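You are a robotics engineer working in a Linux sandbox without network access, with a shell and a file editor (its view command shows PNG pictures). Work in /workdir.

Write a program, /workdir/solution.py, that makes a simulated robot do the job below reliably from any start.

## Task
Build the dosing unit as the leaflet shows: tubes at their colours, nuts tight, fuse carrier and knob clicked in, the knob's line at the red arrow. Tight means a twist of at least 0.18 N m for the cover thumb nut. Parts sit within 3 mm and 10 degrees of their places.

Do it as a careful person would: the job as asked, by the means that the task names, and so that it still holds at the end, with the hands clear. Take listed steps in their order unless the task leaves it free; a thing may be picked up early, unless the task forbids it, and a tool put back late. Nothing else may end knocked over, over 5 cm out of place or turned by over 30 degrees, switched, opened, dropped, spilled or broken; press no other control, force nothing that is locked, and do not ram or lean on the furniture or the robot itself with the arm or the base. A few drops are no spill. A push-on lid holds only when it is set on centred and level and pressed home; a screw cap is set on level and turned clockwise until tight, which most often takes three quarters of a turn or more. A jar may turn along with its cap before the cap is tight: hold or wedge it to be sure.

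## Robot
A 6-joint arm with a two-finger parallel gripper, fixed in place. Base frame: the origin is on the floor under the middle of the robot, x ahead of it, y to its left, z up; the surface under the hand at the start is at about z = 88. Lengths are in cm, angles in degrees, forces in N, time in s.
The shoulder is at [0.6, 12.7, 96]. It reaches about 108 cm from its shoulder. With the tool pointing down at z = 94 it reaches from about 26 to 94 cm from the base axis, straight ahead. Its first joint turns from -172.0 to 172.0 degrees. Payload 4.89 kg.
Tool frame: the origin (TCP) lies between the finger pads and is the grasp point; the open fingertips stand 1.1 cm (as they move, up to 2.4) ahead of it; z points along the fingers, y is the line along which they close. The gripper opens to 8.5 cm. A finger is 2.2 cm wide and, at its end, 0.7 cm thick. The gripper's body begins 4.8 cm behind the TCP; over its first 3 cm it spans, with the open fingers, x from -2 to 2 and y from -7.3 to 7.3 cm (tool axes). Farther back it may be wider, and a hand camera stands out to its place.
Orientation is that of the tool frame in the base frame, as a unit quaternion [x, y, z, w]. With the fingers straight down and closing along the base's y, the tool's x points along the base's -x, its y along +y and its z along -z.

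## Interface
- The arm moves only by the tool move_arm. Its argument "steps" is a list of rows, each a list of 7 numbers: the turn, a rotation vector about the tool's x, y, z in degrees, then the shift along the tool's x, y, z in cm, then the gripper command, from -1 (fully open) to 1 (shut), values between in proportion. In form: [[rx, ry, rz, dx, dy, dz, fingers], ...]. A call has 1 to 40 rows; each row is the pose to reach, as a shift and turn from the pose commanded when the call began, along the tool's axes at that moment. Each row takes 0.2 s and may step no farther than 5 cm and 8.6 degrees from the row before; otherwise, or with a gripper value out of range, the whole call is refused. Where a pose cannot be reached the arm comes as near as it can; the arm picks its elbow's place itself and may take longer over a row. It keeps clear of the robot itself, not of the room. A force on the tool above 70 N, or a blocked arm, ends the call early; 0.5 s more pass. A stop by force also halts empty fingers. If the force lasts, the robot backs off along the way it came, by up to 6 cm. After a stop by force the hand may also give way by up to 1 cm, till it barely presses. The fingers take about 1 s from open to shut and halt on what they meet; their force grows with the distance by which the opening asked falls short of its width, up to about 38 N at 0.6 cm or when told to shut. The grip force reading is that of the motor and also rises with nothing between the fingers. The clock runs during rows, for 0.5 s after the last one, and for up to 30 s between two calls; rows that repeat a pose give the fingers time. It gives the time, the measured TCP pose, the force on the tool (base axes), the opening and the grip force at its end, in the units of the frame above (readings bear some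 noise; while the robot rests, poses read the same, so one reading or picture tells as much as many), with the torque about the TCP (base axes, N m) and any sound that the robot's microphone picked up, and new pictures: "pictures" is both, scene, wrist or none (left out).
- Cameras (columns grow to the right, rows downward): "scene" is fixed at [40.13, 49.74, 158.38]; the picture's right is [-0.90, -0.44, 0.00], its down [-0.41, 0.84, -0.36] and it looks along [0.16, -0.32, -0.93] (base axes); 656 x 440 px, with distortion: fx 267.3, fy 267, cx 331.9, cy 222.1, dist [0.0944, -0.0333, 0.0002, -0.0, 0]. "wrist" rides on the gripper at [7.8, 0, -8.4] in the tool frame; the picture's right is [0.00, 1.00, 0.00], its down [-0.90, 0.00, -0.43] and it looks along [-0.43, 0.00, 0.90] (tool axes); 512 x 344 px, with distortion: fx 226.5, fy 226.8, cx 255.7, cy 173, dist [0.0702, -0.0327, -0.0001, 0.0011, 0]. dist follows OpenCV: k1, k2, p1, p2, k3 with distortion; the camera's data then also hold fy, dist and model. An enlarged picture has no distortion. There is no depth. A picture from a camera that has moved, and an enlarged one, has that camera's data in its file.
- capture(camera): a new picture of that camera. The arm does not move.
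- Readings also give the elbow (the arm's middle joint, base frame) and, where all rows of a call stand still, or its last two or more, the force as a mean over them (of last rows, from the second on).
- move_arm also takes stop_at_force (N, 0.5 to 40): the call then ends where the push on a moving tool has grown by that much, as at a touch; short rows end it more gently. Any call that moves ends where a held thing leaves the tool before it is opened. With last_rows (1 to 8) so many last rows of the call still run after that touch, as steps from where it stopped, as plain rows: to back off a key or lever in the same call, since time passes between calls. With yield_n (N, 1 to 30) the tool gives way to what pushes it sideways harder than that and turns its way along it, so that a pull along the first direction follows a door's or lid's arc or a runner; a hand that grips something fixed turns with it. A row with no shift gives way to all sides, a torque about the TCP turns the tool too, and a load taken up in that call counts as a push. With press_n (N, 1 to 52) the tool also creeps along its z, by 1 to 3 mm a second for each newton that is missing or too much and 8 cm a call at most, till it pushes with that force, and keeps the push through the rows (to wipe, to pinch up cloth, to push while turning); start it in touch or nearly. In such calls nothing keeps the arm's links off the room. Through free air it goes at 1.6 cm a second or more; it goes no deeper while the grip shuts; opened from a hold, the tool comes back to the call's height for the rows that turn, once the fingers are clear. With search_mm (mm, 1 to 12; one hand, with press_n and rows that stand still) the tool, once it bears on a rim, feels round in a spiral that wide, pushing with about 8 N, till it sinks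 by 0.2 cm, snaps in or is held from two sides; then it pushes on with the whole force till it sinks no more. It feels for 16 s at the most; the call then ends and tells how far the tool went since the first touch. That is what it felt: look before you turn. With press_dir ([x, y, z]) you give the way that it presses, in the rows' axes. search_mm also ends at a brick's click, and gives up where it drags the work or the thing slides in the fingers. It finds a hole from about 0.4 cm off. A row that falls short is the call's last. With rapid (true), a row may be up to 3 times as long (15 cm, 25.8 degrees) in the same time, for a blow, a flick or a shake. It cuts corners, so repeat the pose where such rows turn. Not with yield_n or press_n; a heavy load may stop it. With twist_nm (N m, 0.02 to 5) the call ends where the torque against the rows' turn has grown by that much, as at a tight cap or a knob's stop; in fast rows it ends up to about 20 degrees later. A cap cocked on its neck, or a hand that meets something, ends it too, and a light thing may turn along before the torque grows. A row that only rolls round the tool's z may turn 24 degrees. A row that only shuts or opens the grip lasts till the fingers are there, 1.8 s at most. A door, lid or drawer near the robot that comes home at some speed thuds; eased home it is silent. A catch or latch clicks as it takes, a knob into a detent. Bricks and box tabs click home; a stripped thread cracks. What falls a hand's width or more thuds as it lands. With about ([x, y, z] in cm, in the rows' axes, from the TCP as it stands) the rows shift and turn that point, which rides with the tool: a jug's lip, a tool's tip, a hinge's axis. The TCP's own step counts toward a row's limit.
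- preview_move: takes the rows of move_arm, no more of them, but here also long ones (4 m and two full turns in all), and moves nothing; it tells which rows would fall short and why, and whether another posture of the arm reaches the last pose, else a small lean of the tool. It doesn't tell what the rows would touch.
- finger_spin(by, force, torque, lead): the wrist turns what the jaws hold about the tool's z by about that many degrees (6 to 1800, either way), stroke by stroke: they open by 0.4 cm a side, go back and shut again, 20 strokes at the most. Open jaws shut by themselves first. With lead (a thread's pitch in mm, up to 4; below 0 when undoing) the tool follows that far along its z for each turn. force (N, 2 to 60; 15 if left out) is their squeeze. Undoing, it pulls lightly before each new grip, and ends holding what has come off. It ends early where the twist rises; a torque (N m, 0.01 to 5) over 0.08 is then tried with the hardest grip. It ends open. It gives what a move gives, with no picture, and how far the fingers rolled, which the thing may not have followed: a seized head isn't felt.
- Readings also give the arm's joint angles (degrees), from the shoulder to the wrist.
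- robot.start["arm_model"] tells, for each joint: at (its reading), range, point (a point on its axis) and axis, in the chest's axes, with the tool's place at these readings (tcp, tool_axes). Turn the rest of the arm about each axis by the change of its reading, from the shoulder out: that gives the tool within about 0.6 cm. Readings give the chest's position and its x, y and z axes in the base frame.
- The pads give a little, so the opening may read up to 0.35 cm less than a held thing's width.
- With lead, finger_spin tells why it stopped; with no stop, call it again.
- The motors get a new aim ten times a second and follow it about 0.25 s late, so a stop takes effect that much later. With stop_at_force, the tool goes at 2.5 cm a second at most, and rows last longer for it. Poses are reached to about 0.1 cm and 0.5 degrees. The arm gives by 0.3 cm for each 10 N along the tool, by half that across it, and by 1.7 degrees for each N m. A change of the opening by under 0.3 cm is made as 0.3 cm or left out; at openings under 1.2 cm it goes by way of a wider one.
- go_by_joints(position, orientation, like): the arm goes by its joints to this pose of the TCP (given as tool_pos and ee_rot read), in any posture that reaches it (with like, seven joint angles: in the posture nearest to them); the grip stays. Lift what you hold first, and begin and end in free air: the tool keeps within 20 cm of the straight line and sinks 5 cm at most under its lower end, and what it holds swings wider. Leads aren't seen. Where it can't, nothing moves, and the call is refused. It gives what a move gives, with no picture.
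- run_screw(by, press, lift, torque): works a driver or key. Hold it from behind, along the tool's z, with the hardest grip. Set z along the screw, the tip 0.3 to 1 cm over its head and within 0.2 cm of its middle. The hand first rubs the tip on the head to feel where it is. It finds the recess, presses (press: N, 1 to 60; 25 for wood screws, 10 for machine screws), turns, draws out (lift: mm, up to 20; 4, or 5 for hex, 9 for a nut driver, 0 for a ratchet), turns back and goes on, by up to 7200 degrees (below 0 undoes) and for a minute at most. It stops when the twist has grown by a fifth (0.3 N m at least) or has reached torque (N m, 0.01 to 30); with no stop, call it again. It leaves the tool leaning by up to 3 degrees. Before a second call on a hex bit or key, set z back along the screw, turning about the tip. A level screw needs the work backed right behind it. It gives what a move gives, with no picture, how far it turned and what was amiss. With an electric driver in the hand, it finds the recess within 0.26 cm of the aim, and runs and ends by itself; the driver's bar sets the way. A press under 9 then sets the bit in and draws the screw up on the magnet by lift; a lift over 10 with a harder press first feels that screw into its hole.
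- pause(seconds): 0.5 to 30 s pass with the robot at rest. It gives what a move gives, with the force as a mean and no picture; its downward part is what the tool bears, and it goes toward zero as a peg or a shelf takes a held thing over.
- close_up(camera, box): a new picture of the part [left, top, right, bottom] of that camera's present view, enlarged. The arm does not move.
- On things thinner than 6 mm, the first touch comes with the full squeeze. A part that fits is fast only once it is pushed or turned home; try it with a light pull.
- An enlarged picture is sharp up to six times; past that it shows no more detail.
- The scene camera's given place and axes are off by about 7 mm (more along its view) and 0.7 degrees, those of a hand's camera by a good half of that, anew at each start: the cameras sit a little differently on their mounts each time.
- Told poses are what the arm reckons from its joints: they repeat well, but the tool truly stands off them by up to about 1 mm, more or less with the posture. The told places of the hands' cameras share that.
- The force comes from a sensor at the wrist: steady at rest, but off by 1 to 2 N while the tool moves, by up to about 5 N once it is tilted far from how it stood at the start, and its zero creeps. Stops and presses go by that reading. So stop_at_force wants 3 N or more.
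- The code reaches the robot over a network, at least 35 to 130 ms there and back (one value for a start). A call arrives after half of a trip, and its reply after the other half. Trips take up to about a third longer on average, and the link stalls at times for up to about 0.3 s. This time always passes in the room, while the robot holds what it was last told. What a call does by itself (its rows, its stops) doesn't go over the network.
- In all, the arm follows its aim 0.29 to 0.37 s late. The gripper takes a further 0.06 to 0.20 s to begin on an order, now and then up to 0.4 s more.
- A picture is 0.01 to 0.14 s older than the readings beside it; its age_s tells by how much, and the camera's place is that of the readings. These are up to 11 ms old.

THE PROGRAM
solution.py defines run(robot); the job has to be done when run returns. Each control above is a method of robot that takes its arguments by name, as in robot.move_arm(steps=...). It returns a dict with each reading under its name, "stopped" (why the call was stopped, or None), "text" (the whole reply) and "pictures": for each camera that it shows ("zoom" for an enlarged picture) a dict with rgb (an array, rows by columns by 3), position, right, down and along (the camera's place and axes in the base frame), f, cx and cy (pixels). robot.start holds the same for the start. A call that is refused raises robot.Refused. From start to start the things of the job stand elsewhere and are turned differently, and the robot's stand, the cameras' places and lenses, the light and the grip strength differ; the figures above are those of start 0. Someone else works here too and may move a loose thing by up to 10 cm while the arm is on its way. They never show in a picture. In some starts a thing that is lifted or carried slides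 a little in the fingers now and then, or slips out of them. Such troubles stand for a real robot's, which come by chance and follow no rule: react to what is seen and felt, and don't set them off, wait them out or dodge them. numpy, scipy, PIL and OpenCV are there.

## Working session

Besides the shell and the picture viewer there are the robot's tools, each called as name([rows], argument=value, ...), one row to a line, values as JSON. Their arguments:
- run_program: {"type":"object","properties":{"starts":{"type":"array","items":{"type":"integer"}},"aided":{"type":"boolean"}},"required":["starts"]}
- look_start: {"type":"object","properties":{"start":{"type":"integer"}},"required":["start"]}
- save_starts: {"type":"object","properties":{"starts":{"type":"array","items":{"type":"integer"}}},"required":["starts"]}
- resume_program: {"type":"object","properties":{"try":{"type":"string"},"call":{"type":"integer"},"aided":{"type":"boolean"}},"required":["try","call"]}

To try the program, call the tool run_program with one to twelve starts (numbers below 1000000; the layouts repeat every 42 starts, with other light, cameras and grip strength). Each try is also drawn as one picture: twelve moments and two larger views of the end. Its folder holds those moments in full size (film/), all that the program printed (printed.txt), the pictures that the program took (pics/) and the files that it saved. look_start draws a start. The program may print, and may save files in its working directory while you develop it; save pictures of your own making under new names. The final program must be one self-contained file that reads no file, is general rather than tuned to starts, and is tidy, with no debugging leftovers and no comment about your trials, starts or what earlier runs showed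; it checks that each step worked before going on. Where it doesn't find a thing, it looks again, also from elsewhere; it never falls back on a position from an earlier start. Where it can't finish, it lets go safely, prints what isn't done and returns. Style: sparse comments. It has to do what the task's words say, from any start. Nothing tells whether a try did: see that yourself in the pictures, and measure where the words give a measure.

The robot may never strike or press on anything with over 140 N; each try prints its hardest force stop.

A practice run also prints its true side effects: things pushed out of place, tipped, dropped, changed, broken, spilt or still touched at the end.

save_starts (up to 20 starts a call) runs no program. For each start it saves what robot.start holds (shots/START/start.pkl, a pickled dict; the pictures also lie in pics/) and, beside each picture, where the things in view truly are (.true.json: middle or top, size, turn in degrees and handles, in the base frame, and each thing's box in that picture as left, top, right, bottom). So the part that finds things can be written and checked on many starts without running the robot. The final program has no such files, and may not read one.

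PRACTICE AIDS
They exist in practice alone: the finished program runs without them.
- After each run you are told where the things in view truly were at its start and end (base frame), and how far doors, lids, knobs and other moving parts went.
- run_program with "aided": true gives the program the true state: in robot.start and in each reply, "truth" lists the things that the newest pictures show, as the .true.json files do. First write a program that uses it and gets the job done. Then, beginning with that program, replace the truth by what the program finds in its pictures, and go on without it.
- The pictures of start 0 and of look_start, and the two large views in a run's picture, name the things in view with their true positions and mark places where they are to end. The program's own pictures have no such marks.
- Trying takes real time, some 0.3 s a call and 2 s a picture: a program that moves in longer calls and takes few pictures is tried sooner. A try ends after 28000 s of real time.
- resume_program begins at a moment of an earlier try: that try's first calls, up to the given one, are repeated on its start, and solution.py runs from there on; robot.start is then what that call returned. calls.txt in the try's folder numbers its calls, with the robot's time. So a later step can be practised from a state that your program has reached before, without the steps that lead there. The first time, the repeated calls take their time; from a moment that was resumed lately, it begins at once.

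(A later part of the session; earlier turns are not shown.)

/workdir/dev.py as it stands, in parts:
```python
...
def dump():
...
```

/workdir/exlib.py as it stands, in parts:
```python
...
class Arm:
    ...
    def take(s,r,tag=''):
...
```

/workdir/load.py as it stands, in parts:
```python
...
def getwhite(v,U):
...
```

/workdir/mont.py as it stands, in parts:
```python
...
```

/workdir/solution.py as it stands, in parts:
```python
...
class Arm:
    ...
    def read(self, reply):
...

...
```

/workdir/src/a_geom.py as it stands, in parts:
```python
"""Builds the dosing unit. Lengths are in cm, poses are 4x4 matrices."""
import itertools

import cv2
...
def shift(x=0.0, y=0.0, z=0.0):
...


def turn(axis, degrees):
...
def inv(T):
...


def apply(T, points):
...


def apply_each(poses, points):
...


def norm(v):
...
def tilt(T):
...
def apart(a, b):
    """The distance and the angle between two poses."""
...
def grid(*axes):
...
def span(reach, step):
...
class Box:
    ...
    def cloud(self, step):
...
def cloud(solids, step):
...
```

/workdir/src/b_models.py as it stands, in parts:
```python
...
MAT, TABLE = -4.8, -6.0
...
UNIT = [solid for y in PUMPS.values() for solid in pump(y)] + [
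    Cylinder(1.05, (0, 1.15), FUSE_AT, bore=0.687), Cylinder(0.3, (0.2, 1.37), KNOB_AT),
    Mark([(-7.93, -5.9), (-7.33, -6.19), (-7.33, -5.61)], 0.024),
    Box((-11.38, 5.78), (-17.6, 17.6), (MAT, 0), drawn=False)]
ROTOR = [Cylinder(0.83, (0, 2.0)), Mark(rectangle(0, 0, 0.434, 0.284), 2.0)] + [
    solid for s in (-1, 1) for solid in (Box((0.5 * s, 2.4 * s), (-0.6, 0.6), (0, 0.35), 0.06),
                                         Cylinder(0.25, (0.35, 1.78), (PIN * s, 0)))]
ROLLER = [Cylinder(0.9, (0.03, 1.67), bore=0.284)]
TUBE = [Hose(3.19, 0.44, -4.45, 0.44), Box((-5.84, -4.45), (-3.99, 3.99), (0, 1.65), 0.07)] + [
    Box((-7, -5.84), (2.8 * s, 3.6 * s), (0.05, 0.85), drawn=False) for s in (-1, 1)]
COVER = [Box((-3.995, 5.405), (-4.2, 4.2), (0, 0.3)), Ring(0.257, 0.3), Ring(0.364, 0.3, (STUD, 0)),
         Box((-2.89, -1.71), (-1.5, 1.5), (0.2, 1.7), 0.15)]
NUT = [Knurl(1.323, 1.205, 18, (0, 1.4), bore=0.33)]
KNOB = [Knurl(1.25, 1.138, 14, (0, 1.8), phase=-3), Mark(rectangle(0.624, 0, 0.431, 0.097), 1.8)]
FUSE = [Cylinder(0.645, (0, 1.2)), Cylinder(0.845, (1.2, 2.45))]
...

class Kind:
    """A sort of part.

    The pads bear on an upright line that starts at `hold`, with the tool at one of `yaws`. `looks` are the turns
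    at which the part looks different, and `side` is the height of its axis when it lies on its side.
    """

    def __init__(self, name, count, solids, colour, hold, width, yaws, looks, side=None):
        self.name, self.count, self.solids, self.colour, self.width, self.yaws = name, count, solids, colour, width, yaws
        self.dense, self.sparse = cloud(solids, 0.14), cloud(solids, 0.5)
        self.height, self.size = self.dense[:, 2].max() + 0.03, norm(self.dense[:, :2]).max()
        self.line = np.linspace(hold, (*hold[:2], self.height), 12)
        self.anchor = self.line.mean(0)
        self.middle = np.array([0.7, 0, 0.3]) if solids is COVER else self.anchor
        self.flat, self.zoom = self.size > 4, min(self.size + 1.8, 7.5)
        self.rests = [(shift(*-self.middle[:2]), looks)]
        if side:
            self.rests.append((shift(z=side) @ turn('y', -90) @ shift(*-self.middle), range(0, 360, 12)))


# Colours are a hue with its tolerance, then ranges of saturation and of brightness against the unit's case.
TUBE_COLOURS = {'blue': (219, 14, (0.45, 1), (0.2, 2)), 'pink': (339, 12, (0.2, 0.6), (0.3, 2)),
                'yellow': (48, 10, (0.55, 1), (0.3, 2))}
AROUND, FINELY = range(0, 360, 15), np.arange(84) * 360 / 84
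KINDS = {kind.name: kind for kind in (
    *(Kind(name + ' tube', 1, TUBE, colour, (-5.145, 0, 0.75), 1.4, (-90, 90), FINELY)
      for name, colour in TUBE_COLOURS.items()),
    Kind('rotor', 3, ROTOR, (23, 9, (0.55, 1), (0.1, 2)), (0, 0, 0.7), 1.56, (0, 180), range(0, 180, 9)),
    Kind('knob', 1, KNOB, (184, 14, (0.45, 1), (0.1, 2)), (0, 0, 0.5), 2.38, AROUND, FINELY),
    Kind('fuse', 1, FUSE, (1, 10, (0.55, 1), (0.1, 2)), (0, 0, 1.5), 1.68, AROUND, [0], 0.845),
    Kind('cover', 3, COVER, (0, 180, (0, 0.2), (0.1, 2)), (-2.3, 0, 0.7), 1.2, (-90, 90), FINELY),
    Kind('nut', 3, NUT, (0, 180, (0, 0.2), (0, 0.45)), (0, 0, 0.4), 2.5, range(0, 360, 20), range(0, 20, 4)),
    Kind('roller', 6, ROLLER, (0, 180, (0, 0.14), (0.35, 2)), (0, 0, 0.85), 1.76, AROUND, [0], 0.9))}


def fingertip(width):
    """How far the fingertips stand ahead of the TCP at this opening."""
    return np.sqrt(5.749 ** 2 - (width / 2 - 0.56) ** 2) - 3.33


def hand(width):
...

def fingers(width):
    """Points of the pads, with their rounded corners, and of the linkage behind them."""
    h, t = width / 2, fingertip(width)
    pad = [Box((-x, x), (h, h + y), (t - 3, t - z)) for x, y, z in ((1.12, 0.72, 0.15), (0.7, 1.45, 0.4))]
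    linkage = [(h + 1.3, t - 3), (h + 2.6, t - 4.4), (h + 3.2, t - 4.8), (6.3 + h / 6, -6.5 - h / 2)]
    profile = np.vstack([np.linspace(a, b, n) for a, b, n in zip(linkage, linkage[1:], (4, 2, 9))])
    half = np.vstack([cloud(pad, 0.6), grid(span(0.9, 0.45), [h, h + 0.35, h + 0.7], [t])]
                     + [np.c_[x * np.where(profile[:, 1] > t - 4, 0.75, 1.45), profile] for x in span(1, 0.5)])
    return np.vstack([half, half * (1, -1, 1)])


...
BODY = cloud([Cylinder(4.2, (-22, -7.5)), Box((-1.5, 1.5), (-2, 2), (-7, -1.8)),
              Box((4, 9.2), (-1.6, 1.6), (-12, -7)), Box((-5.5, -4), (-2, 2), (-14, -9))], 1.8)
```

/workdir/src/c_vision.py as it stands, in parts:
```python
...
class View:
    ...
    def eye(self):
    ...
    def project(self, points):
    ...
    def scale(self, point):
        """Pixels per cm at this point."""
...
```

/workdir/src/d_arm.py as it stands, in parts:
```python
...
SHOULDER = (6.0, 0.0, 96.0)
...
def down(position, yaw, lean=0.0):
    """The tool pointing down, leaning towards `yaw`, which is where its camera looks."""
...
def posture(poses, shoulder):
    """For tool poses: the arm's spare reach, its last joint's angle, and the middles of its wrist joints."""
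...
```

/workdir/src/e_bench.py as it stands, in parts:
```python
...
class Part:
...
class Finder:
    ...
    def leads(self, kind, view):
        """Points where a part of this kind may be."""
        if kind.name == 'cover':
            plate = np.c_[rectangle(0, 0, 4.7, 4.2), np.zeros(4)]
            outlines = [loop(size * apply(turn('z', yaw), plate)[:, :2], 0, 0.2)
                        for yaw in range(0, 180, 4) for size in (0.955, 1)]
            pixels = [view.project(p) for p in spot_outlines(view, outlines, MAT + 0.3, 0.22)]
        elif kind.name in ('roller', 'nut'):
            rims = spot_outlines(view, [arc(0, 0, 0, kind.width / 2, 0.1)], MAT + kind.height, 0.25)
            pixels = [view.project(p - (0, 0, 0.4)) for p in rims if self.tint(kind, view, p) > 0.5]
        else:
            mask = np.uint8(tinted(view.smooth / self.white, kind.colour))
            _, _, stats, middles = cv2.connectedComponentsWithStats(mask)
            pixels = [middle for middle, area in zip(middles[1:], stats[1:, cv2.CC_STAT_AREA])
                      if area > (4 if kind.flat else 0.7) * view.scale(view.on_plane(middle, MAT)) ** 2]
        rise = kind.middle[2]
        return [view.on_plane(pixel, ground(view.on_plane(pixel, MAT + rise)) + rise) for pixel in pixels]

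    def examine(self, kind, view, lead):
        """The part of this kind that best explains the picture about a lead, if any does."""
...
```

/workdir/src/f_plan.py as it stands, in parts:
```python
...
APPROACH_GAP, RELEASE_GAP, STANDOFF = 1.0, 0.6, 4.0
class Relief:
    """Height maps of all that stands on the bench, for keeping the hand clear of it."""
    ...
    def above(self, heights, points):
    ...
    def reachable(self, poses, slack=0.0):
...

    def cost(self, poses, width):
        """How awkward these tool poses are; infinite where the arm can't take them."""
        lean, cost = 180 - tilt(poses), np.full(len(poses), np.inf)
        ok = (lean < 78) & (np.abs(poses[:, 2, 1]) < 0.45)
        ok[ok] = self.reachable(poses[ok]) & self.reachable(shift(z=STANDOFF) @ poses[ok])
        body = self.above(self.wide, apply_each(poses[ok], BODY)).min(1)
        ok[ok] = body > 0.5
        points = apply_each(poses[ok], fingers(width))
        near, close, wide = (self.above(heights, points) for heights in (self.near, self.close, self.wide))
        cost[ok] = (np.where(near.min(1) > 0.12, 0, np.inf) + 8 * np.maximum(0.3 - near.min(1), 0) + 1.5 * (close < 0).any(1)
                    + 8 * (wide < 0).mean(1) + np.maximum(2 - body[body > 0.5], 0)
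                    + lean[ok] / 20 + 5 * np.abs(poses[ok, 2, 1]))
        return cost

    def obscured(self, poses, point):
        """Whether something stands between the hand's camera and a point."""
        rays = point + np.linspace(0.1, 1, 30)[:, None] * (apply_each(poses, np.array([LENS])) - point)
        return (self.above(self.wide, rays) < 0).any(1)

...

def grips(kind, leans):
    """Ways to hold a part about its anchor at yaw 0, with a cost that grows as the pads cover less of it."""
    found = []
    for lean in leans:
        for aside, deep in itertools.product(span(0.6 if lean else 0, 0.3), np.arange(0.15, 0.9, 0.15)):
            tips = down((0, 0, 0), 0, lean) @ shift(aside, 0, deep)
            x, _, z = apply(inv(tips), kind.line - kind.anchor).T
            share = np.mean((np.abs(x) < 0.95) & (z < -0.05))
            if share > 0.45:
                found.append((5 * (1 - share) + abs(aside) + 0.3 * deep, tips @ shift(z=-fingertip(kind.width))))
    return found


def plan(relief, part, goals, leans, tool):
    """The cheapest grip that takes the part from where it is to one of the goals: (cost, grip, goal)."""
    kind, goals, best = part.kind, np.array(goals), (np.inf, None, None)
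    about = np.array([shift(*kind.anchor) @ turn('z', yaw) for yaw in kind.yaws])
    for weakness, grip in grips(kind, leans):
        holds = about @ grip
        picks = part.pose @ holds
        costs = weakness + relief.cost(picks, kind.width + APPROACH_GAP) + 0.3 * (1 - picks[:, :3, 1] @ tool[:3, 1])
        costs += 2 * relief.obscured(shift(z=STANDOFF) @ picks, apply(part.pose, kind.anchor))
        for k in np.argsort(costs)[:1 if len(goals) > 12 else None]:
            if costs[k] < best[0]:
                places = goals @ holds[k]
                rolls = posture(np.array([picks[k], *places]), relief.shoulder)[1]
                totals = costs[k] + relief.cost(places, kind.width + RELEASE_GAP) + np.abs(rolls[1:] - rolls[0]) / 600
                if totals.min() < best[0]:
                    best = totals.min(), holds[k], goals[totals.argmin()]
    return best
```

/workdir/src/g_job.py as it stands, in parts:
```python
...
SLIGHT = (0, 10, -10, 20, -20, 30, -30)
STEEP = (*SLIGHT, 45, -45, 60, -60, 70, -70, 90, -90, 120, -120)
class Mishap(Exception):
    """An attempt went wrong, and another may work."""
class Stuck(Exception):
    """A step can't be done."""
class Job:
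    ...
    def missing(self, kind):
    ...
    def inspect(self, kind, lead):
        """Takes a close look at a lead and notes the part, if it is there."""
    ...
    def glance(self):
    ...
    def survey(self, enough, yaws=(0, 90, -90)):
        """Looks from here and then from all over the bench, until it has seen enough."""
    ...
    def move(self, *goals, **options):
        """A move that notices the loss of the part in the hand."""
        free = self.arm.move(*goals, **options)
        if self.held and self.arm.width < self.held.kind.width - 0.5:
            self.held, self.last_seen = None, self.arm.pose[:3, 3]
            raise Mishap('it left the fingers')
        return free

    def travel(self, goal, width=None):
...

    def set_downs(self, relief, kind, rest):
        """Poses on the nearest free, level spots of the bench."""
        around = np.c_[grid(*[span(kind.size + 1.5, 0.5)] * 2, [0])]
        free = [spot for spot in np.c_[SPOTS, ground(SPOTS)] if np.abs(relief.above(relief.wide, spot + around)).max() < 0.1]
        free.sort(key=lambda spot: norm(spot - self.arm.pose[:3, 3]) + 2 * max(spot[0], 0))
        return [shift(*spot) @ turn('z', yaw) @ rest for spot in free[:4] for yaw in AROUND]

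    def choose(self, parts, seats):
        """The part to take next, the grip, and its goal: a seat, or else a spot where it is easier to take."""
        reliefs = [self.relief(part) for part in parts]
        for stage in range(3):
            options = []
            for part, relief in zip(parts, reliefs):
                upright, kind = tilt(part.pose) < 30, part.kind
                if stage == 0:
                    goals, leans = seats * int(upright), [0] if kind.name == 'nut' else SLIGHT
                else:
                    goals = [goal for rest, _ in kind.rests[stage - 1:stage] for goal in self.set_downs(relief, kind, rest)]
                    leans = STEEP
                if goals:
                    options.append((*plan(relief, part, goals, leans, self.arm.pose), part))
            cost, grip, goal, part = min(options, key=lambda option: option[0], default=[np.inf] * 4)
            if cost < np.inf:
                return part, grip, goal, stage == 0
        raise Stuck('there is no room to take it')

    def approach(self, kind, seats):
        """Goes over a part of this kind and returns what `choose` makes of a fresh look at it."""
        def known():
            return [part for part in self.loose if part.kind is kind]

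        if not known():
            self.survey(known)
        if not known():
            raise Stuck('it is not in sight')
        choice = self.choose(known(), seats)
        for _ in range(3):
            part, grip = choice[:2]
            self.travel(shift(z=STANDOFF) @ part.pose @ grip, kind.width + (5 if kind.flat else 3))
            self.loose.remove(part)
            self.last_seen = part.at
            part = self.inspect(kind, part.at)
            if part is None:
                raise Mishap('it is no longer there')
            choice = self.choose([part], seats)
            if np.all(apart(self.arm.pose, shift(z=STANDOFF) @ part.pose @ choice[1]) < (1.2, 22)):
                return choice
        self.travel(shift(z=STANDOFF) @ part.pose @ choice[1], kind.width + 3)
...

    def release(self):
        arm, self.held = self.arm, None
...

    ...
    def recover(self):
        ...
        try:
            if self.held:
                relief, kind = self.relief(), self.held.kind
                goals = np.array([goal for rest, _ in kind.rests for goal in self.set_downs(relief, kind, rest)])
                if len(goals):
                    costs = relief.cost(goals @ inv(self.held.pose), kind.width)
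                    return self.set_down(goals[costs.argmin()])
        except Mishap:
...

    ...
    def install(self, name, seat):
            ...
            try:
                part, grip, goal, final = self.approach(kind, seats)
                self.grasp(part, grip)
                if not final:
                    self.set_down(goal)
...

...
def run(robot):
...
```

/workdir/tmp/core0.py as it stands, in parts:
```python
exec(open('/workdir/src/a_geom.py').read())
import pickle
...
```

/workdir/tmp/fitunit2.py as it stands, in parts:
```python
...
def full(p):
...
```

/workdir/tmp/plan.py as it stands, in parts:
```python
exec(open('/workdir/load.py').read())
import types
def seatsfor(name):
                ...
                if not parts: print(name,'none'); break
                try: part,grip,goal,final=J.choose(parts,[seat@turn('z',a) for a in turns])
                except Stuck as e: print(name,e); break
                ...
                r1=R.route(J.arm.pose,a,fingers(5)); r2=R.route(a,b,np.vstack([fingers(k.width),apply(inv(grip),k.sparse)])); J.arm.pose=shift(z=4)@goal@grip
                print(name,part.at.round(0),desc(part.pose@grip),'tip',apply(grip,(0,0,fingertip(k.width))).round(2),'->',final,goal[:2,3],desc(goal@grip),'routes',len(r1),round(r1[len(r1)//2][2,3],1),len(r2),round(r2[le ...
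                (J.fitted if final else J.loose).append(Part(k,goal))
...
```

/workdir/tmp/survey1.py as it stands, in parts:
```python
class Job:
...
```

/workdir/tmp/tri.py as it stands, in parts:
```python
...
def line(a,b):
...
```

View /workdir/tmp/a.png

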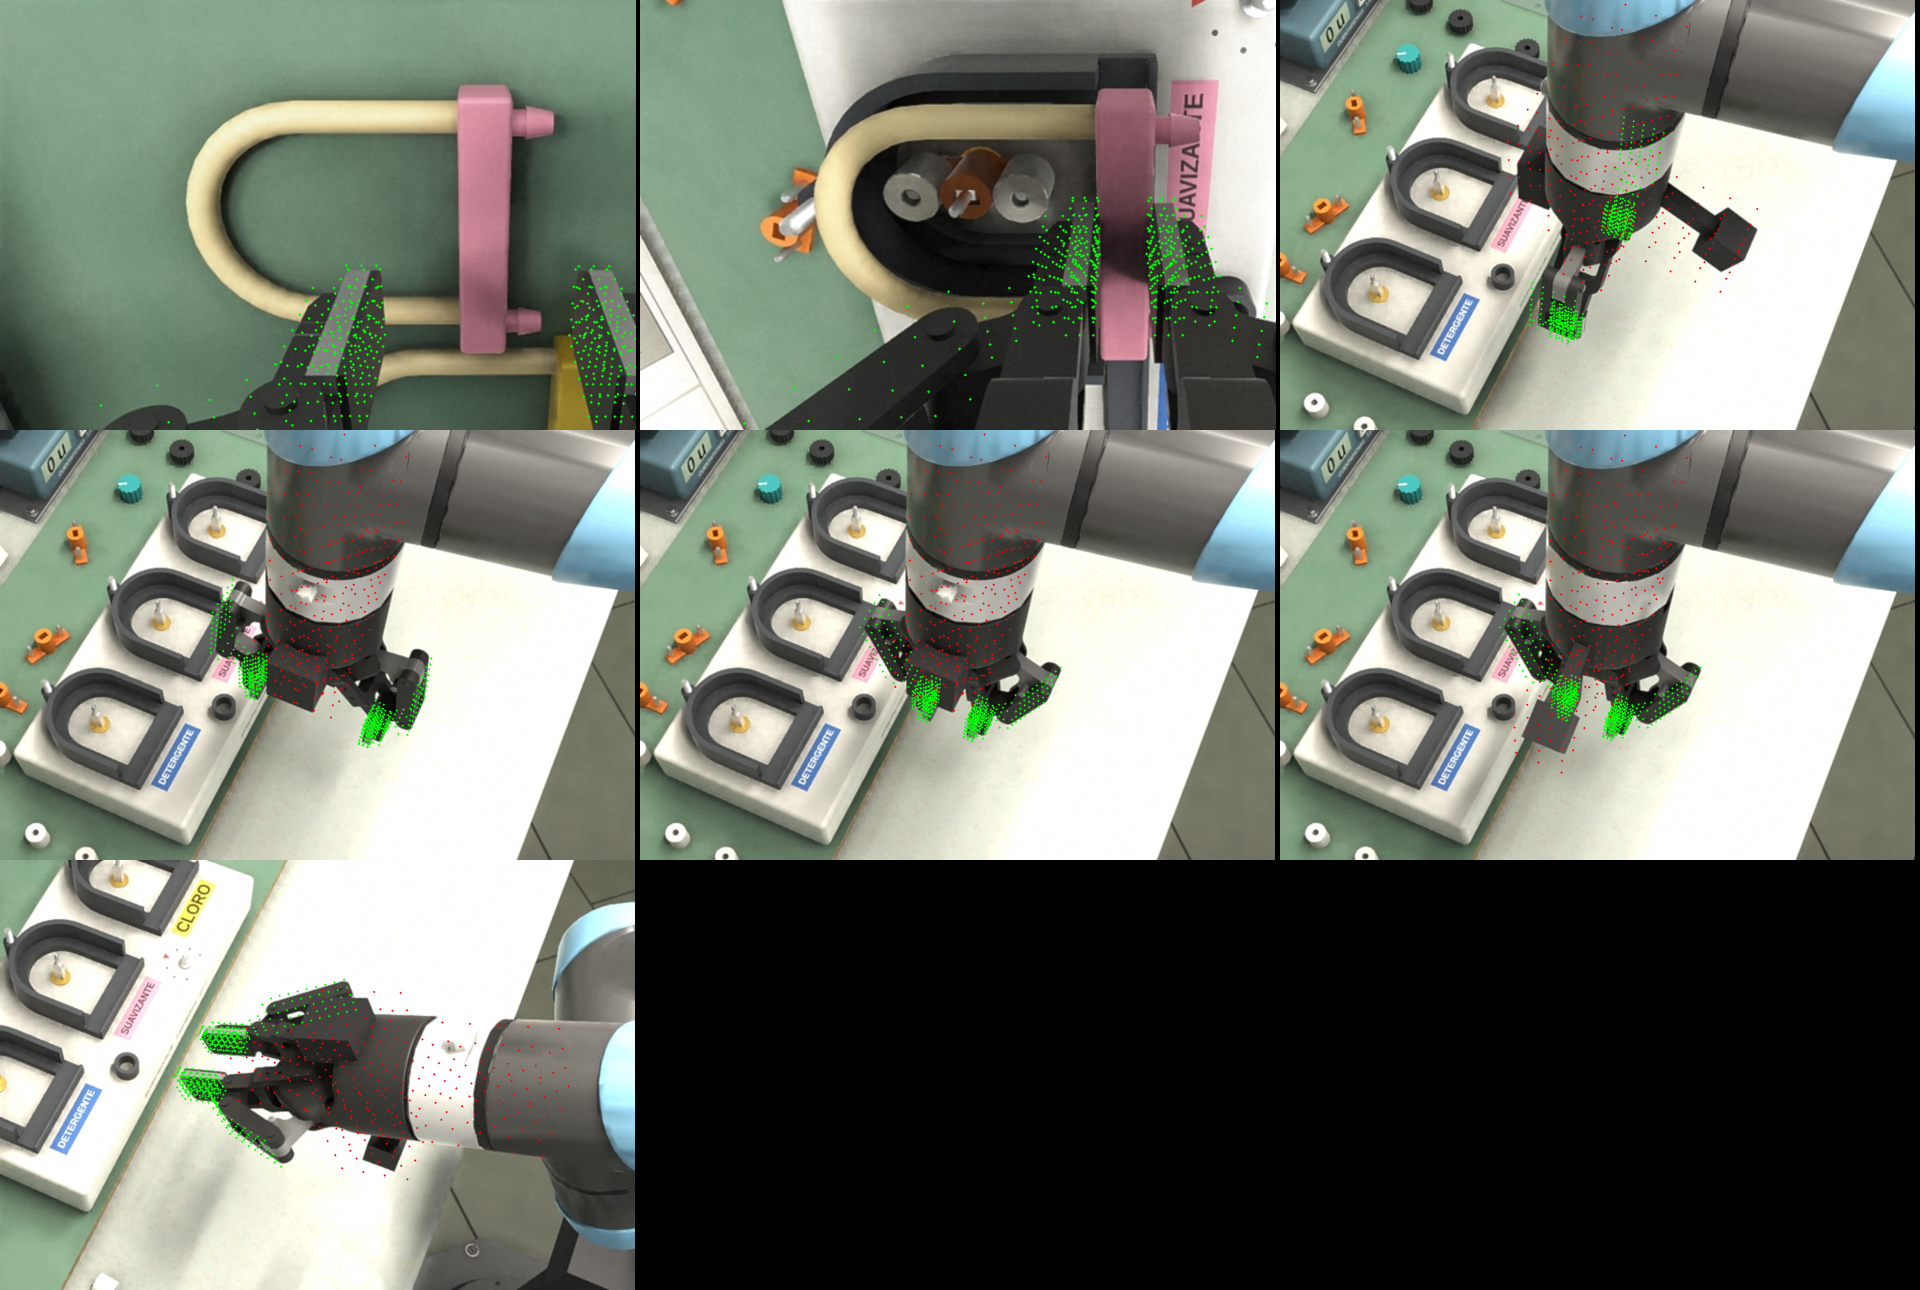

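```bash
cd /workdir && python3 - <<'E'
p='src/b_models.py'; s=open(p).read()
s=s.replace("(0.7, 1.45, 0.4)","(0.7, 1.5, 0.4)").replace("Box((-5.5, -4)","Box((-6.3, -4)")
i=s.index('class Kind'); j=s.index('def fingertip')
s=s[:i]+'''class Kind:
    """A sort of part.

    The pads bear on an upright line that starts at `hold`; `widths` tells its width by the tool's yaw. `looks` are
    the turns at which it looks different, and `side` is the height of its axis when it lies on its side.
    """

    def __init__(self, name, count, solids, colour, hold, widths, looks, side=None):
        self.name, self.count, self.solids, self.colour, self.widths = name, count, solids, colour, widths
        self.dense, self.sparse = cloud(solids, 0.14), cloud(solids, 0.5)
        self.height, self.size = self.dense[:, 2].max() + 0.03, norm(self.dense[:, :2]).max()
        self.line = np.linspace(hold, (*hold[:2], self.height), 12)
        self.anchor = self.line.mean(0)
        self.middle = np.array([0.7, 0, 0.3]) if solids is COVER else self.anchor
        self.flat, self.zoom = self.size > 4, min(self.size + 1.8, 7.5)
        self.rests = [(shift(*-self.middle[:2]), looks)]
        if side:
            self.rests.append((shift(z=side) @ turn('y', -90) @ shift(*-self.middle), range(0, 360, 12)))


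def across(width, yaws):
    return dict.fromkeys(yaws, width)


# Colours are a hue with its tolerance, then ranges of saturation and of brightness against the unit's case.
TUBE_COLOURS = {'blue': (219, 14, (0.45, 1), (0.2, 2)), 'pink': (339, 12, (0.2, 0.6), (0.3, 2)),
                'yellow': (48, 10, (0.55, 1), (0.3, 2))}
AROUND, FINELY = range(0, 360, 15), np.arange(84) * 360 / 84
KINDS = {kind.name: kind for kind in (
    *(Kind(name + ' tube', 1, TUBE, colour, (-5.145, 0, 0.75), across(1.4, (-90, 90)), FINELY)
      for name, colour in TUBE_COLOURS.items()),
    Kind('rotor', 3, ROTOR, (23, 9, (0.55, 1), (0.1, 2)), (0, 0, 0.7), {0: 1.6, 180: 1.6, 90: 4.1, -90: 4.1}, range(0, 180, 9)),
    Kind('knob', 1, KNOB, (184, 14, (0.45, 1), (0.1, 2)), (0, 0, 0.5), across(2.4, AROUND), FINELY),
    Kind('fuse', 1, FUSE, (1, 10, (0.55, 1), (0.1, 2)), (0, 0, 1.5), across(1.7, AROUND), [0], 0.845),
    Kind('cover', 3, COVER, (0, 180, (0, 0.2), (0.1, 2)), (-2.3, 0, 0.7), across(1.2, (-90, 90)), FINELY),
    Kind('nut', 3, NUT, (0, 180, (0, 0.2), (0, 0.45)), (0, 0, 0.4), across(2.5, range(0, 360, 20)), range(0, 20, 4)),
    Kind('roller', 6, ROLLER, (0, 180, (0, 0.14), (0.35, 2)), (0, 0, 0.8), across(1.78, AROUND), [0], 0.9))}


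'''+s[j:]
open(p,'w').write(s)
p='src/e_bench.py'; s=open(p).read()
s=s.replace("kind.width / 2, 0.1","kind.size, 0.1")
open(p,'w').write(s)
p='src/f_plan.py'; s=open(p).read()
i=s.index('    def cost('); j=s.index('    def obscured')
s=s[:i]+'''    def cost(self, poses, width, caution=1.0):
        """How awkward these tool poses are; infinite where the arm can't take them."""
        lean, cost = 180 - tilt(poses), np.full(len(poses), np.inf)
        ok = (lean < 78) & (np.abs(poses[:, 2, 1]) < 0.45)
        ok[ok] = self.reachable(poses[ok]) & self.reachable(shift(z=STANDOFF) @ poses[ok])
        body = self.above(self.wide, apply_each(poses[ok], BODY)).min(1)
        ok[ok] = body > 0.5
        points = apply_each(poses[ok], fingers(width))
        near, close, wide = (self.above(heights, points) for heights in (self.near, self.close, self.wide))
        tight = 8 * np.maximum(0.3 - near.min(1), 0) + (close < 0).any(1) + 6 * (close < 0).mean(1) + 6 * (wide < 0).mean(1)
        cost[ok] = (np.where(near.min(1) > 0.1, caution * tight, np.inf) + np.maximum(2 - body[body > 0.5], 0)
                    + lean[ok] / 20 + 5 * np.abs(poses[ok, 2, 1]))
        return cost

'''+s[j:]
i=s.index('def grips(')
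s=s[:i]+'''def grips(kind, leans):
    """Poses of the fingertips about a part's anchor, with a cost that grows as the pads cover less of it."""
    found = []
    for lean in leans:
        for aside, deep in itertools.product(span(0.6 if lean else 0, 0.2), np.arange(0.1, 0.9, 0.15)):
            tips = down((0, 0, 0), 0, lean) @ shift(aside, 0, deep)
            x, _, z = apply(inv(tips), kind.line - kind.anchor).T
            share = np.mean((np.abs(x) < 0.95) & (z < -0.05))
            if share > 0.45:
                found.append((7 * (1 - share) + 1.5 * abs(aside) + 0.3 * deep, tips))
    return found


Plan = collections.namedtuple('Plan', 'cost part grip width goal')
NO_PLAN = Plan(np.inf, None, None, None, None)


def best_plan(relief, part, goals, leans, tool):
    """The cheapest way to take a part from where it is to one of the goals."""
    kind, goals, best = part.kind, np.array(goals), NO_PLAN
    for (weakness, tips), width in itertools.product(grips(kind, leans), sorted(set(kind.widths.values()))):
        holds = np.array([shift(*kind.anchor) @ turn('z', yaw) @ tips @ shift(z=-fingertip(width))
                          for yaw in kind.widths if kind.widths[yaw] == width])
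        picks = part.pose @ holds
        costs = weakness + width + relief.cost(picks, width + APPROACH_GAP) + 0.3 * (1 - picks[:, :3, 1] @ tool[:3, 1])
        costs += 2 * relief.obscured(shift(z=STANDOFF) @ picks, apply(part.pose, kind.anchor))
        any_turn = len(goals) > 12
        for k in np.argsort(costs)[:1 if any_turn else None]:
            if costs[k] < best.cost:
                places = goals @ holds[k]
                rolls = posture(np.array([picks[k], *places]), relief.shoulder)[1]
                totals = costs[k] + relief.cost(places, width + RELEASE_GAP, 0.3) + np.abs(rolls[1:] - rolls[0]) / 600
                if totals.min() < best.cost:
                    best = Plan(totals.min(), part, holds[k], width, goals[totals.argmin()])
    return best
'''
open(p,'w').write(s)
p='src/a_geom.py'; s=open(p).read()
s=s.replace("import itertools\n","import collections\nimport functools\nimport itertools\n")
open(p,'w').write(s)
p='src/b_models.py'; s=open(p).read()
s=s.replace("def fingers(","@functools.lru_cache\ndef fingers(")
open(p,'w').write(s)

p='src/g_job.py'; s=open(p).read()
i=s.index('    def choose('); j=s.index('    def release(')
s=s[:i]+'''    def choose(self, parts, seats):
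        """A plan that takes one of the parts to a seat, or else to a spot where it is easier to take."""
        kind, tool = parts[0].kind, self.arm.pose
        reliefs = [(self.relief(part), part) for part in parts]
        plans = [best_plan(relief, part, seats, [0] if kind.name == 'nut' else SLIGHT, tool)
                 for relief, part in reliefs if tilt(part.pose) < 30]
        for rest, _ in kind.rests:
            if all(plan is NO_PLAN for plan in plans):
                plans = [best_plan(relief, part, self.set_downs(relief, part, rest), STEEP, tool) for relief, part in reliefs]
        plan = min(plans, key=lambda plan: plan.cost)
        if plan is NO_PLAN:
            raise Stuck('there is no room to take it')
        return plan

    def approach(self, kind, seats):
        """Goes over a part of this kind and returns a plan made from a fresh look at it."""
        def known():
            return [part for part in self.loose if part.kind is kind]

        if not known():
            self.survey(known)
        if not known():
            raise Stuck('it is not in sight')
        plan = self.choose(known(), seats)
        for _ in range(4):
            self.travel(shift(z=STANDOFF) @ plan.part.pose @ plan.grip, plan.width + (5 if kind.flat else 3))
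            self.loose.remove(plan.part)
            self.last_seen = plan.part.at
            part = self.inspect(kind, plan.part.at)
            if part is None:
                raise Mishap('it is no longer there')
            plan = self.choose([part], seats)
            if np.all(apart(self.arm.pose, shift(z=STANDOFF) @ part.pose @ plan.grip) < (1.2, 22)):
                return plan
        raise Mishap('it looks different from every side')

    def grasp(self, plan):
        arm, pose = self.arm, plan.part.pose @ plan.grip
        arm.move(shift(z=2.5) @ pose, width=plan.width + APPROACH_GAP, rest=1)
        if not arm.move(pose, stop_at_force=8) and arm.pose[2, 3] > pose[2, 3] + 0.25:
            raise Mishap('the fingers met something')
        arm.move(width=0, rest=2)
        if abs(arm.width - plan.width) > 0.35:
            raise Mishap('the fingers did not close on it')
        self.loose.remove(plan.part)
        self.held = Part(plan.part.kind, inv(arm.pose) @ plan.part.pose)
        if not self.move(shift(z=STANDOFF) @ pose, step=1.5):
            raise Mishap('it did not come up')

'''+s[j:]
s=s.replace("self.arm.width < self.held.kind.width - 0.5","self.arm.width < 0.7")
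s=s.replace('''    def set_downs(self, relief, kind, rest):
        """Poses on the nearest free, level spots of the bench."""
        around = np.c_[grid(*[span(kind.size + 1.5, 0.5)] * 2, [0])]''','''    def set_downs(self, relief, part, rest):
        """Poses on the free, level spots of the bench that are nearest to a part."""
        around = grid(*[span(part.kind.size + 1, 0.5)] * 2, [0])''')
s=s.replace("norm(spot - self.arm.pose[:3, 3]) + 2 * max(spot[0], 0))","norm(spot - part.at) + 2 * max(spot[0], 0))")
s=s.replace('''                relief, kind = self.relief(), self.held.kind
                goals = np.array([goal for rest, _ in kind.rests for goal in self.set_downs(relief, kind, rest)])''','''                relief, part = self.relief(), Part(self.held.kind, self.arm.pose @ self.held.pose)
                goals = np.array([goal for rest, _ in part.kind.rests for goal in self.set_downs(relief, part, rest)])''')
s=s.replace("inv(self.held.pose), kind.width)","inv(self.held.pose), self.arm.width)")
s=s.replace('''                part, grip, goal, final = self.approach(kind, seats)
                self.grasp(part, grip)
                if not final:''','''                plan = self.approach(kind, seats)
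                goal = plan.goal
                self.grasp(plan)
                if apart(goal, seat)[0] > 1:''')
open(p,'w').write(s)
p='tmp/plan.py'; s=open(p).read()
s=s.replace("try: part,grip,goal,final=J.choose(parts,[seat@turn('z',a) for a in turns])","try: cost,part,grip,W,goal=J.choose(parts,[seat@turn('z',a) for a in turns]); final=apart(goal,seat)[0]<1").replace("k.width","W")
s=s.replace("                print(name,part.at.round(0)","                if cost-W>2.2 or not final or not R.reachable(np.array(r1+r2),1).all(): print(run[-2:],name,round(cost-W,1),W,part.at.round(0)")
open(p,'w').write(s)
E
export OMP_NUM_THREADS=1 OPENBLAS_NUM_THREADS=1; python3 --version; python3 tmp/plan.py runs/011_start18 runs/012_start39
cat > tmp/t.py <<'E'
exec(open('/workdir/load.py').read())
R=Relief([],np.array([-64,12,2.]))
for lean in (30,-30,45,-45,60,-60,-70):
    for spot in ((-21,-26,-4.5),(-21,12,-4.5),(-3,-32,-3.3)):
        P=np.array([down(spot,y,lean)@shift(z=-2.4) for y in AROUND])
        print(lean,spot,''.join('#' if c<99 else ('r' if r else '.') for c,r in zip(R.cost(P,2.4),R.reachable(P))))
E
python3 tmp/t.py
```

```text
Python 3.13.15
18 rotor 4.7 1.6 [10. -3. -3.] yaw-108 tilt10 tip [-0.15  0.    1.07] -> True [  0.  -11.8] yaw-180 tilt10 routes 20 7.6 14 9.6 True 0.3s 0.1s
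18 roller 2.5 1.78 [ 8. 15. -4.] yaw0 tilt10 tip [0.1  0.   0.66] -> True [  1.8 -11.8] yaw-180 tilt10 routes 9 8.2 29 9.2 True 0.6s 0.1s
18 roller 0.7 1.78 [-14.  22.  -5.] yaw6 tilt0 tip [-0.1   0.    1.23] -> False [-22.193  25.68 ] yaw15 tilt0 routes 31 6.8 7 -0.5 True 1.3s 0.1s
18 roller 0.0 1.78 [-21.  26.  -5.] yaw15 tilt0 tip [-0.1   0.    1.23] -> False [-22.193  25.68 ] yaw15 tilt0 routes 1 1.2 1 -1.3 True 1.5s 0.0s
18 roller 0.0 1.78 [-21.  26.  -5.] yaw15 tilt0 tip [-0.1   0.    1.23] -> False [-22.193  25.68 ] yaw15 tilt0 routes 1 1.2 1 -1.3 True 1.5s 0.0s
18 roller 0.0 1.78 [-21.  26.  -5.] yaw15 tilt0 tip [-0.1   0.    1.23] -> False [-22.193  25.68 ] yaw15 tilt0 routes 1 1.2 1 -1.3 True 1.5s 0.0s
18 pink tube 3.4 1.4 [-8. 38. -4.] yaw0 tilt1 tip [-5.14  0.    0.95] -> True [0. 0.] yaw90 tilt0 routes 17 5.0 17 7.6 True 0.3s 0.1s
18 fuse 12.4 1.7 [ -4. -35.  -4.] yaw142 tilt25 tip [0.04 0.01 1.56] -> False [ -3. -32.] yaw165 tilt70 routes 31 7.3 20 1.0 True 0.6s 0.1s
39 rotor 2.7 1.6 [  9. -17.  -3.] yaw97 tilt0 tip [0.   0.   0.65] -> True [  0.  -11.8] yaw0 tilt0 routes 41 8.3 17 9.3 True 0.3s 0.1s
39 roller 2.3 1.78 [17. 24. -4.] yaw0 tilt10 tip [-0.1   0.    0.66] -> True [  1.8 -11.8] yaw0 tilt10 routes 12 8.2 14 8.2 True 0.9s 0.1s
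39 blue tube 2.7 1.4 [15. 38. -4.] yaw0 tilt10 tip [-5.14  0.1   0.66] -> True [ 0.  11.8] yaw90 tilt10 routes 30 8.2 17 8.2 True 0.2s 0.1s
39 pink tube 3.7 1.4 [-16.  24.  -4.] yaw9 tilt8 tip [-5.14 -0.    0.95] -> True [0. 0.] yaw-90 tilt0 routes 16 5.5 19 7.8 True 0.3s 0.1s
39 cover 4.2 1.2 [ 14. -33.  -5.] yaw-0 tilt30 tip [-2.3  -0.62  0.92] -> True [  0.  -11.8] yaw-90 tilt30 routes 20 6.5 17 9.1 True 0.2s 0.1s
nut none
30 (-21, -26, -4.5) ########..####rr########
30 (-21, 12, -4.5) #########r...rr#########
30 (-3, -32, -3.3) ########....############
-30 (-21, -26, -4.5) ########..##############
-30 (-21, 12, -4.5) ###########.############
-30 (-3, -32, -3.3) #########.##########....
45 (-21, -26, -4.5) #######......rrrr#######
45 (-21, 12, -4.5) ..######r.......#######.
45 (-3, -32, -3.3) ######........##rrrrr###
-45 (-21, -26, -4.5) .#rr####..#########.....
-45 (-21, 12, -4.5) ....#######...#######...
-45 (-3, -32, -3.3) ..#######.########......
60 (-21, -26, -4.5) ...rrr........r...rrrrrr
60 (-21, 12, -4.5) ....rrrr.........r...r..
60 (-3, -32, -3.3) r...rr........r...rrrrrr
-60 (-21, -26, -4.5) ..r...##..##...###......
-60 (-21, 12, -4.5) .....#...#......####....
-60 (-3, -32, -3.3) ..r...rr..###...#r......
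-70 (-21, -26, -4.5) ......rr..r....rr.......
-70 (-21, 12, -4.5) .........r.......rr.....
-70 (-3, -32, -3.3) .......r...#....#.......
```

```bash
cd /workdir && cat > tmp/t.py <<'E'
exec(open('/workdir/load.py').read())
R=Relief([],np.array([-64,12,2.])); k=KINDS['roller']
for w,t in grips(k,[-60]):
    h=shift(*k.anchor)@t@shift(z=-fingertip(1.78))
    P=np.array([shift(-21,12,TABLE)@turn('z',y)@h for y in AROUND]); Q=np.array([shift(-21,12,TABLE)@turn('z',y)@k.rests[1][0]@h for y in AROUND])
    print(round(w,1),t[:3,3],R.cost(P,2.4).min(),R.cost(Q,2.8).min(),apply(P[0],fingers(2.4))[:,2].min()+6,apply(Q[0],fingers(2.8))[:,2].min()+6,apply(P[0],BODY)[:,2].min()+6)
E
python3 tmp/t.py | cut -c1-140 | sed -n 8,20p
```

```text
1.3 [-0.017  0.    -0.471] inf 1.5000000000000013 -0.07725004188906048 0.4787168376637556 1.0533710432792809
0.7 [-0.146  0.    -0.546] inf 1.5000000000000013 -0.15225004188905977 0.34881302709608963 0.9783710432792798
0.8 [-0.276  0.    -0.621] inf 2.148726267772612 -0.22725004188906084 0.21890921652842366 0.9033710432792805
0.8 [-0.406  0.    -0.696] inf inf -0.30225004188906013 0.08900540596075857 0.8283710432792812
0.9 [-0.536  0.    -0.771] inf inf -0.3772500418890612 -0.04089840460690741 0.7533710432792802
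3.2 [ 0.013  0.    -0.223] 4.730783565021211 1.5000000000000013 0.17095503886782737 0.5086206482314211 1.3015761240361687
1.0 [-0.117  0.    -0.298] inf 1.5000000000000013 0.09595503886782808 0.37871683766375597 1.2265761240361677
0.4 [-0.246  0.    -0.373] inf 1.9094957832312813 0.020955038867827014 0.24881302709609 1.1515761240361684
0.5 [-0.376  0.    -0.448] inf 2.948726267772609 -0.054044961132172276 0.11890921652842401 1.076576124036169
0.5 [-0.506  0.    -0.523] inf inf -0.12904496113217334 -0.010994594039241967 1.001576124036168
0.6 [-0.636  0.    -0.598] inf inf -0.20404496113217263 -0.14089840460690795 0.9265761240361687
2.9 [-0.087  0.    -0.05 ] 3.5252187952069436 1.5000000000000013 0.34416011962471593 0.4086206482314214 1.4747812047930555
0.7 [-0.217  0.    -0.125] 3.846937838209224 1.6702652986899578 0.26916011962471487 0.27871683766375543 1.3997812047930562
```

```bash
cd /workdir && cat > tmp/t.py <<'E'
exec(open('/workdir/load.py').read())
R=Relief([],np.array([-64,12,2.])); k=KINDS['roller']
part=Part(k,shift(-21,26,TABLE)@turn('z',15)@k.rests[1][0])
G=Job.set_downs(None,R,part,k.rests[0][0]); print([g[:3,3] for g in G[::24]])
print(best_plan(R,part,G,STEEP,down((0,0,0),0)))
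E
python3 tmp/t.py | cut -c1-240
```

```text
[array([-21.,  26.,  -6.]), array([-21.,  32.,  -6.]), array([-21.,  12.,  -6.]), array([-3. , 26. , -4.8])]
Plan(cost=np.float64(7.472879703156972), part=<__main__.Part object at 0x7fe53ef101a0>, grip=array([[-0.5  ,  0.   , -0.866,  1.87 ],
       [ 0.   ,  1.   ,  0.   ,  0.   ],
       [ 0.866,  0.   , -0.5  ,  2.315],
       [ 0.   ,  0.   ,  0.   ,  1.   ]]), width=1.78, goal=array([[-0.866, -0.5  ,  0.   , -3.   ],
       [ 0.5  , -0.866,  0.   , 26.   ],
       [ 0.   ,  0.   ,  1.   , -4.8  ],
       [ 0.   ,  0.   ,  0.   ,  1.   ]]))
```

```bash
cd /workdir && cat >> tmp/t.py <<'E'
for i in range(3): print(best_plan(R,part,G[24*i:24*i+24],STEEP,down((0,0,0),0)).cost)
out=pickle.load(open('tmp/det_011_start18.pkl','rb'))
print([(o[2][:3,3].round(),round(o[3],2)) for o in out if o[1] in('cover',) and o[3]>.5])
U,M=pickle.load(open('tmp/cal_011_start18.pkl','rb')); print(apply(inv(U),SHOULDER))
E
python3 tmp/t.py | cut -c1-440 | tail -5; grep -n "final=" tmp/plan.py
```

```text
7.849162152635379
7.896437262939839
7.853568680331786
[(array([-12., -36.,  -5.]), np.float64(0.86)), (array([  4., -33.,  -5.]), np.float64(0.86)), (array([  4., -33.,  -5.]), np.float64(0.89)), (array([ 14., -33.,  -5.]), np.float64(0.74)), (array([  4., -33.,  -5.]), np.float64(0.8))]
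[-64.271  12.004   2.045]
21:                try: cost,part,grip,W,goal=J.choose(parts,[seat@turn('z',a) for a in turns]); final=apart(goal,seat)[0]<1
```

```bash
cd /workdir && cat >> tmp/t.py <<'E'
R=Relief([],apply(inv(U),SHOULDER))
print(best_plan(R,part,G,STEEP,down((0,0,0),0)).cost)
R=Relief([Part(KINDS[o[1]],o[2]) for o in out if 'tube' in o[1] and o[3]>.9],apply(inv(U),SHOULDER))
G=Job.set_downs(None,R,part,k.rests[0][0]); print([g[:3,3] for g in G[::24]])
print(best_plan(R,part,G,STEEP,down((0,0,0),0)).cost)
E
python3 tmp/t.py | cut -c1-440 | tail -3; python3 tmp/plan.py runs/011_start18 | sed -n 3,5p; grep -n "^STEEP\|^SLIGHT" src/*.py
```

```text
7.473068582779237
[array([-21.,  26.,  -6.]), array([-21.,  32.,  -6.]), array([-21.,  12.,  -6.]), array([-3. , 26. , -4.8])]
7.8494945053720375
18 roller 0.7 1.78 [-14.  22.  -5.] yaw6 tilt0 tip [-0.1   0.    1.23] -> False [-22.193  25.68 ] yaw15 tilt0 routes 31 6.8 7 -0.5 True 1.2s 0.1s
18 roller 0.0 1.78 [-21.  26.  -5.] yaw15 tilt0 tip [-0.1   0.    1.23] -> False [-22.193  25.68 ] yaw15 tilt0 routes 1 1.2 1 -1.3 True 1.4s 0.0s
18 roller 0.0 1.78 [-21.  26.  -5.] yaw15 tilt0 tip [-0.1   0.    1.23] -> False [-22.193  25.68 ] yaw15 tilt0 routes 1 1.2 1 -1.3 True 1.4s 0.0s
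src/g_job.py:6:SLIGHT = (0, 10, -10, 20, -20, 30, -30)
src/g_job.py:7:STEEP = (*SLIGHT, 45, -45, 60, -60, 70, -70, 90, -90, 120, -120)
```

```bash
cd /workdir && sed -e 's/^import types/import types\n_bp=best_plan\ndef best_plan(R,part,G,leans,tool):\n    r=_bp(R,part,G,leans,tool)\n    if len(leans)>8: print(part.at,[g[:3,3] for g in G[::24]],r.cost, R.shoulder)\n    return r/' tmp/plan.py > tmp/t2.py; python3 tmp/t2.py runs/011_start18 | sed -n 3,9p | cut -c1-250
```

```text
[-14.084  21.504  -5.101] [array([-21.,  26.,  -6.]), array([-21.,  12.,  -6.]), array([-3. , 26. , -4.8]), array([-21.,  32.,  -6.])] inf [-64.271  12.004   2.045]
[-14.084  21.504  -5.101] [array([-19.765,  26.   ,  -5.1  ]), array([-19.765,  12.   ,  -5.1  ]), array([-1.765, 26.   , -3.9  ]), array([-19.765,  32.   ,  -5.1  ])] 2.523246888419685 [-64.271  12.004   2.045]
18 roller 0.7 1.78 [-14.  22.  -5.] yaw6 tilt0 tip [-0.1   0.    1.23] -> False [-22.193  25.68 ] yaw15 tilt0 routes 31 6.8 7 -0.5 True 1.2s 0.1s
[-21.   26.   -5.1] [array([-21.,  26.,  -6.]), array([-21.,  32.,  -6.]), array([-21.,  12.,  -6.]), array([-3. , 26. , -4.8])] inf [-64.271  12.004   2.045]
[-21.   26.   -5.1] [array([-19.765,  26.   ,  -5.1  ]), array([-19.765,  32.   ,  -5.1  ]), array([-19.765,  12.   ,  -5.1  ]), array([-1.765, 26.   , -3.9  ])] 1.8100000000000014 [-64.271  12.004   2.045]
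18 roller 0.0 1.78 [-21.  26.  -5.] yaw15 tilt0 tip [-0.1   0.    1.23] -> False [-22.193  25.68 ] yaw15 tilt0 routes 1 1.2 1 -1.3 True 1.4s 0.0s
[-21.   26.   -5.1] [array([-21.,  26.,  -6.]), array([-21.,  32.,  -6.]), array([-21.,  12.,  -6.]), array([-3. , 26. , -4.8])] inf [-64.271  12.004   2.045]
```

```bash
cd /workdir && python3 - <<'E'
p='src/b_models.py'; s=open(p).read()
s=s.replace("self.rests.append((shift(z=side) @ turn('y', -90) @ shift(*-self.middle), range(0, 360, 12)))","self.rests.append((shift(z=self.size) @ turn('y', -90) @ shift(*-self.middle), side))")
s=s.replace("[0], 0.845)","[0], range(0, 360, 12))").replace("[0], 0.9))","[0], range(-84, 90, 12)))")
s=s.replace("""`looks` are
    the turns at which it looks different, and `side` is the height of its axis when it lies on its side.""","""`looks` are
    the turns at which it looks different, and `side` those when it lies on its side.""")
s=s.replace("norm(self.dense[:, :2]).max()\n","norm(self.dense[:, :2]).max() + 0.02\n")
open(p,'w').write(s)
p='src/g_job.py'; s=open(p).read()
s=s.replace("60, -60, 70, -70, 90","60, -60, 90")
s=s.replace("        return [shift(*spot) @ turn('z', yaw) @ rest for spot in free[:4] for yaw in AROUND]","        yaws = AROUND if tilt(rest) < 30 else (-20, 0, 20)\n        return [shift(*spot) @ turn('z', yaw) @ rest for spot in free[:4] for yaw in yaws]")
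open(p,'w').write(s)
p='src/f_plan.py'; s=open(p).read()
s=s.replace("5 * np.abs(poses[ok, 2, 1])","10 * np.abs(poses[ok, 2, 1])")
s=s.replace('''        any_turn = len(goals) > 12
''','''        if tilt(part.pose) > 60:
            costs[np.abs(picks[:, 2, 1]) > 0.2] = np.inf
        any_turn = len(goals) > 12
''')
open(p,'w').write(s)
E
cat > tmp/det.py <<'E'
exec(open('/workdir/load.py').read())
cv2.setNumThreads(1)
import types
for run in sys.argv[1:]:
    U,M,V,es=survey(run); V0=V[0]; V=V[-27:]; es=es[-27:]; out=[]; tm={}
    J=Job.__new__(Job); J.loose=[]; J.fitted=[]; J.finder=Finder(getwhite(V0,U))
    for v in V: v.blockers.append((UNIT,np.eye(4)))
    for i in (9,12,15,18,21,24,0,3,6):
        J.arm=types.SimpleNamespace(look=lambda **k:V[i])
        def look(p,r):
            global used
            uv=V[i].project(p); m=(r-1.5)*V[i].scale(p); used=i
            if uv[1]+m<196:
                if uv[0]+m<292: used=i+1
                elif uv[0]-m>220: used=i+2
            return V[used]
        J.look=look
        def ex(k,v,l):
            t0=time.time(); p=Finder.examine(J.finder,k,v,l); tm[k.name]=tm.get(k.name,0)+np.array([1,time.time()-t0])
            if p: out.append((used,k.name,p.pose,p.support))
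            return p
        J.finder.examine=ex
        J.glance()
    print(run,{k[:6]:t.round().astype(int).tolist() for k,t in tm.items()},'missing',[k.name for k in KINDS.values() if J.missing(k)])
    pickle.dump(out,open(run.replace('runs/','tmp/det_')+'.pkl','wb'))
E
export OMP_NUM_THREADS=1 OPENBLAS_NUM_THREADS=1; time (python3 tmp/det.py runs/011_* runs/012_start{19,39} & python3 tmp/det.py runs/012_start{44,46,52,54,65,76}; wait)
```

```text
runs/011_start1 {'rotor': [3, 1], 'knob': [1, 0], 'cover': [42, 30], 'nut': [3, 0], 'roller': [8, 1], 'blue t': [1, 1], 'pink t': [2, 1], 'yellow': [1, 1], 'fuse': [3, 0]} missing ['fuse']
runs/011_start11 {'rotor': [3, 1], 'knob': [1, 1], 'cover': [43, 29], 'nut': [3, 0], 'roller': [11, 1], 'blue t': [1, 1], 'yellow': [1, 1], 'pink t': [1, 1], 'fuse': [1, 0]} missing []
runs/011_start18 {'rotor': [3, 1], 'knob': [1, 0], 'cover': [45, 32], 'nut': [3, 0], 'roller': [13, 1], 'blue t': [1, 1], 'yellow': [1, 1], 'pink t': [1, 1], 'fuse': [2, 0]} missing []
runs/011_start7 {'rotor': [5, 1], 'knob': [1, 1], 'cover': [61, 45], 'nut': [3, 0], 'roller': [12, 1], 'blue t': [1, 1], 'yellow': [1, 1], 'pink t': [1, 1], 'fuse': [3, 0]} missing []
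runs/012_start19 {'rotor': [5, 1], 'knob': [1, 0], 'cover': [44, 30], 'nut': [3, 0], 'roller': [13, 1], 'blue t': [1, 1], 'yellow': [1, 1], 'pink t': [1, 1], 'fuse': [1, 0]} missing ['rotor']
runs/012_start39 {'rotor': [5, 1], 'knob': [2, 1], 'fuse': [2, 0], 'cover': [50, 37], 'nut': [12, 1], 'roller': [12, 1], 'blue t': [1, 0], 'yellow': [1, 1], 'pink t': [2, 1]} missing ['nut']
runs/012_start44 {'rotor': [3, 1], 'knob': [1, 1], 'cover': [42, 28], 'nut': [7, 0], 'roller': [10, 1], 'blue t': [1, 1], 'yellow': [1, 1], 'pink t': [1, 1], 'fuse': [3, 0]} missing []
runs/012_start46 {'rotor': [3, 1], 'knob': [1, 1], 'cover': [63, 44], 'nut': [3, 0], 'roller': [9, 1], 'blue t': [1, 0], 'yellow': [1, 1], 'pink t': [1, 1], 'fuse': [3, 0]} missing ['fuse']
runs/012_start52 {'rotor': [6, 1], 'knob': [1, 0], 'cover': [49, 35], 'nut': [9, 1], 'roller': [14, 2], 'blue t': [1, 1], 'pink t': [1, 1], 'yellow': [1, 1], 'fuse': [3, 0]} missing ['nut']
runs/012_start54 {'rotor': [3, 1], 'knob': [1, 0], 'cover': [62, 44], 'nut': [10, 1], 'roller': [8, 1], 'blue t': [1, 0], 'yellow': [1, 1], 'pink t': [1, 1], 'fuse': [1, 0]} missing ['cover', 'nut']
runs/012_start65 {'rotor': [5, 1], 'knob': [1, 0], 'cover': [38, 27], 'nut': [8, 1], 'roller': [12, 1], 'blue t': [1, 1], 'yellow': [1, 0], 'pink t': [1, 1], 'fuse': [3, 0]} missing []
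runs/012_start76 {'rotor': [4, 1], 'knob': [1, 0], 'cover': [52, 36], 'nut': [11, 1], 'roller': [10, 1], 'blue t': [1, 1], 'yellow': [1, 1], 'pink t': [3, 2], 'fuse': [3, 0]} missing ['nut']
real	5m14.296s
user	10m12.376s
sys	0m1.379s
```

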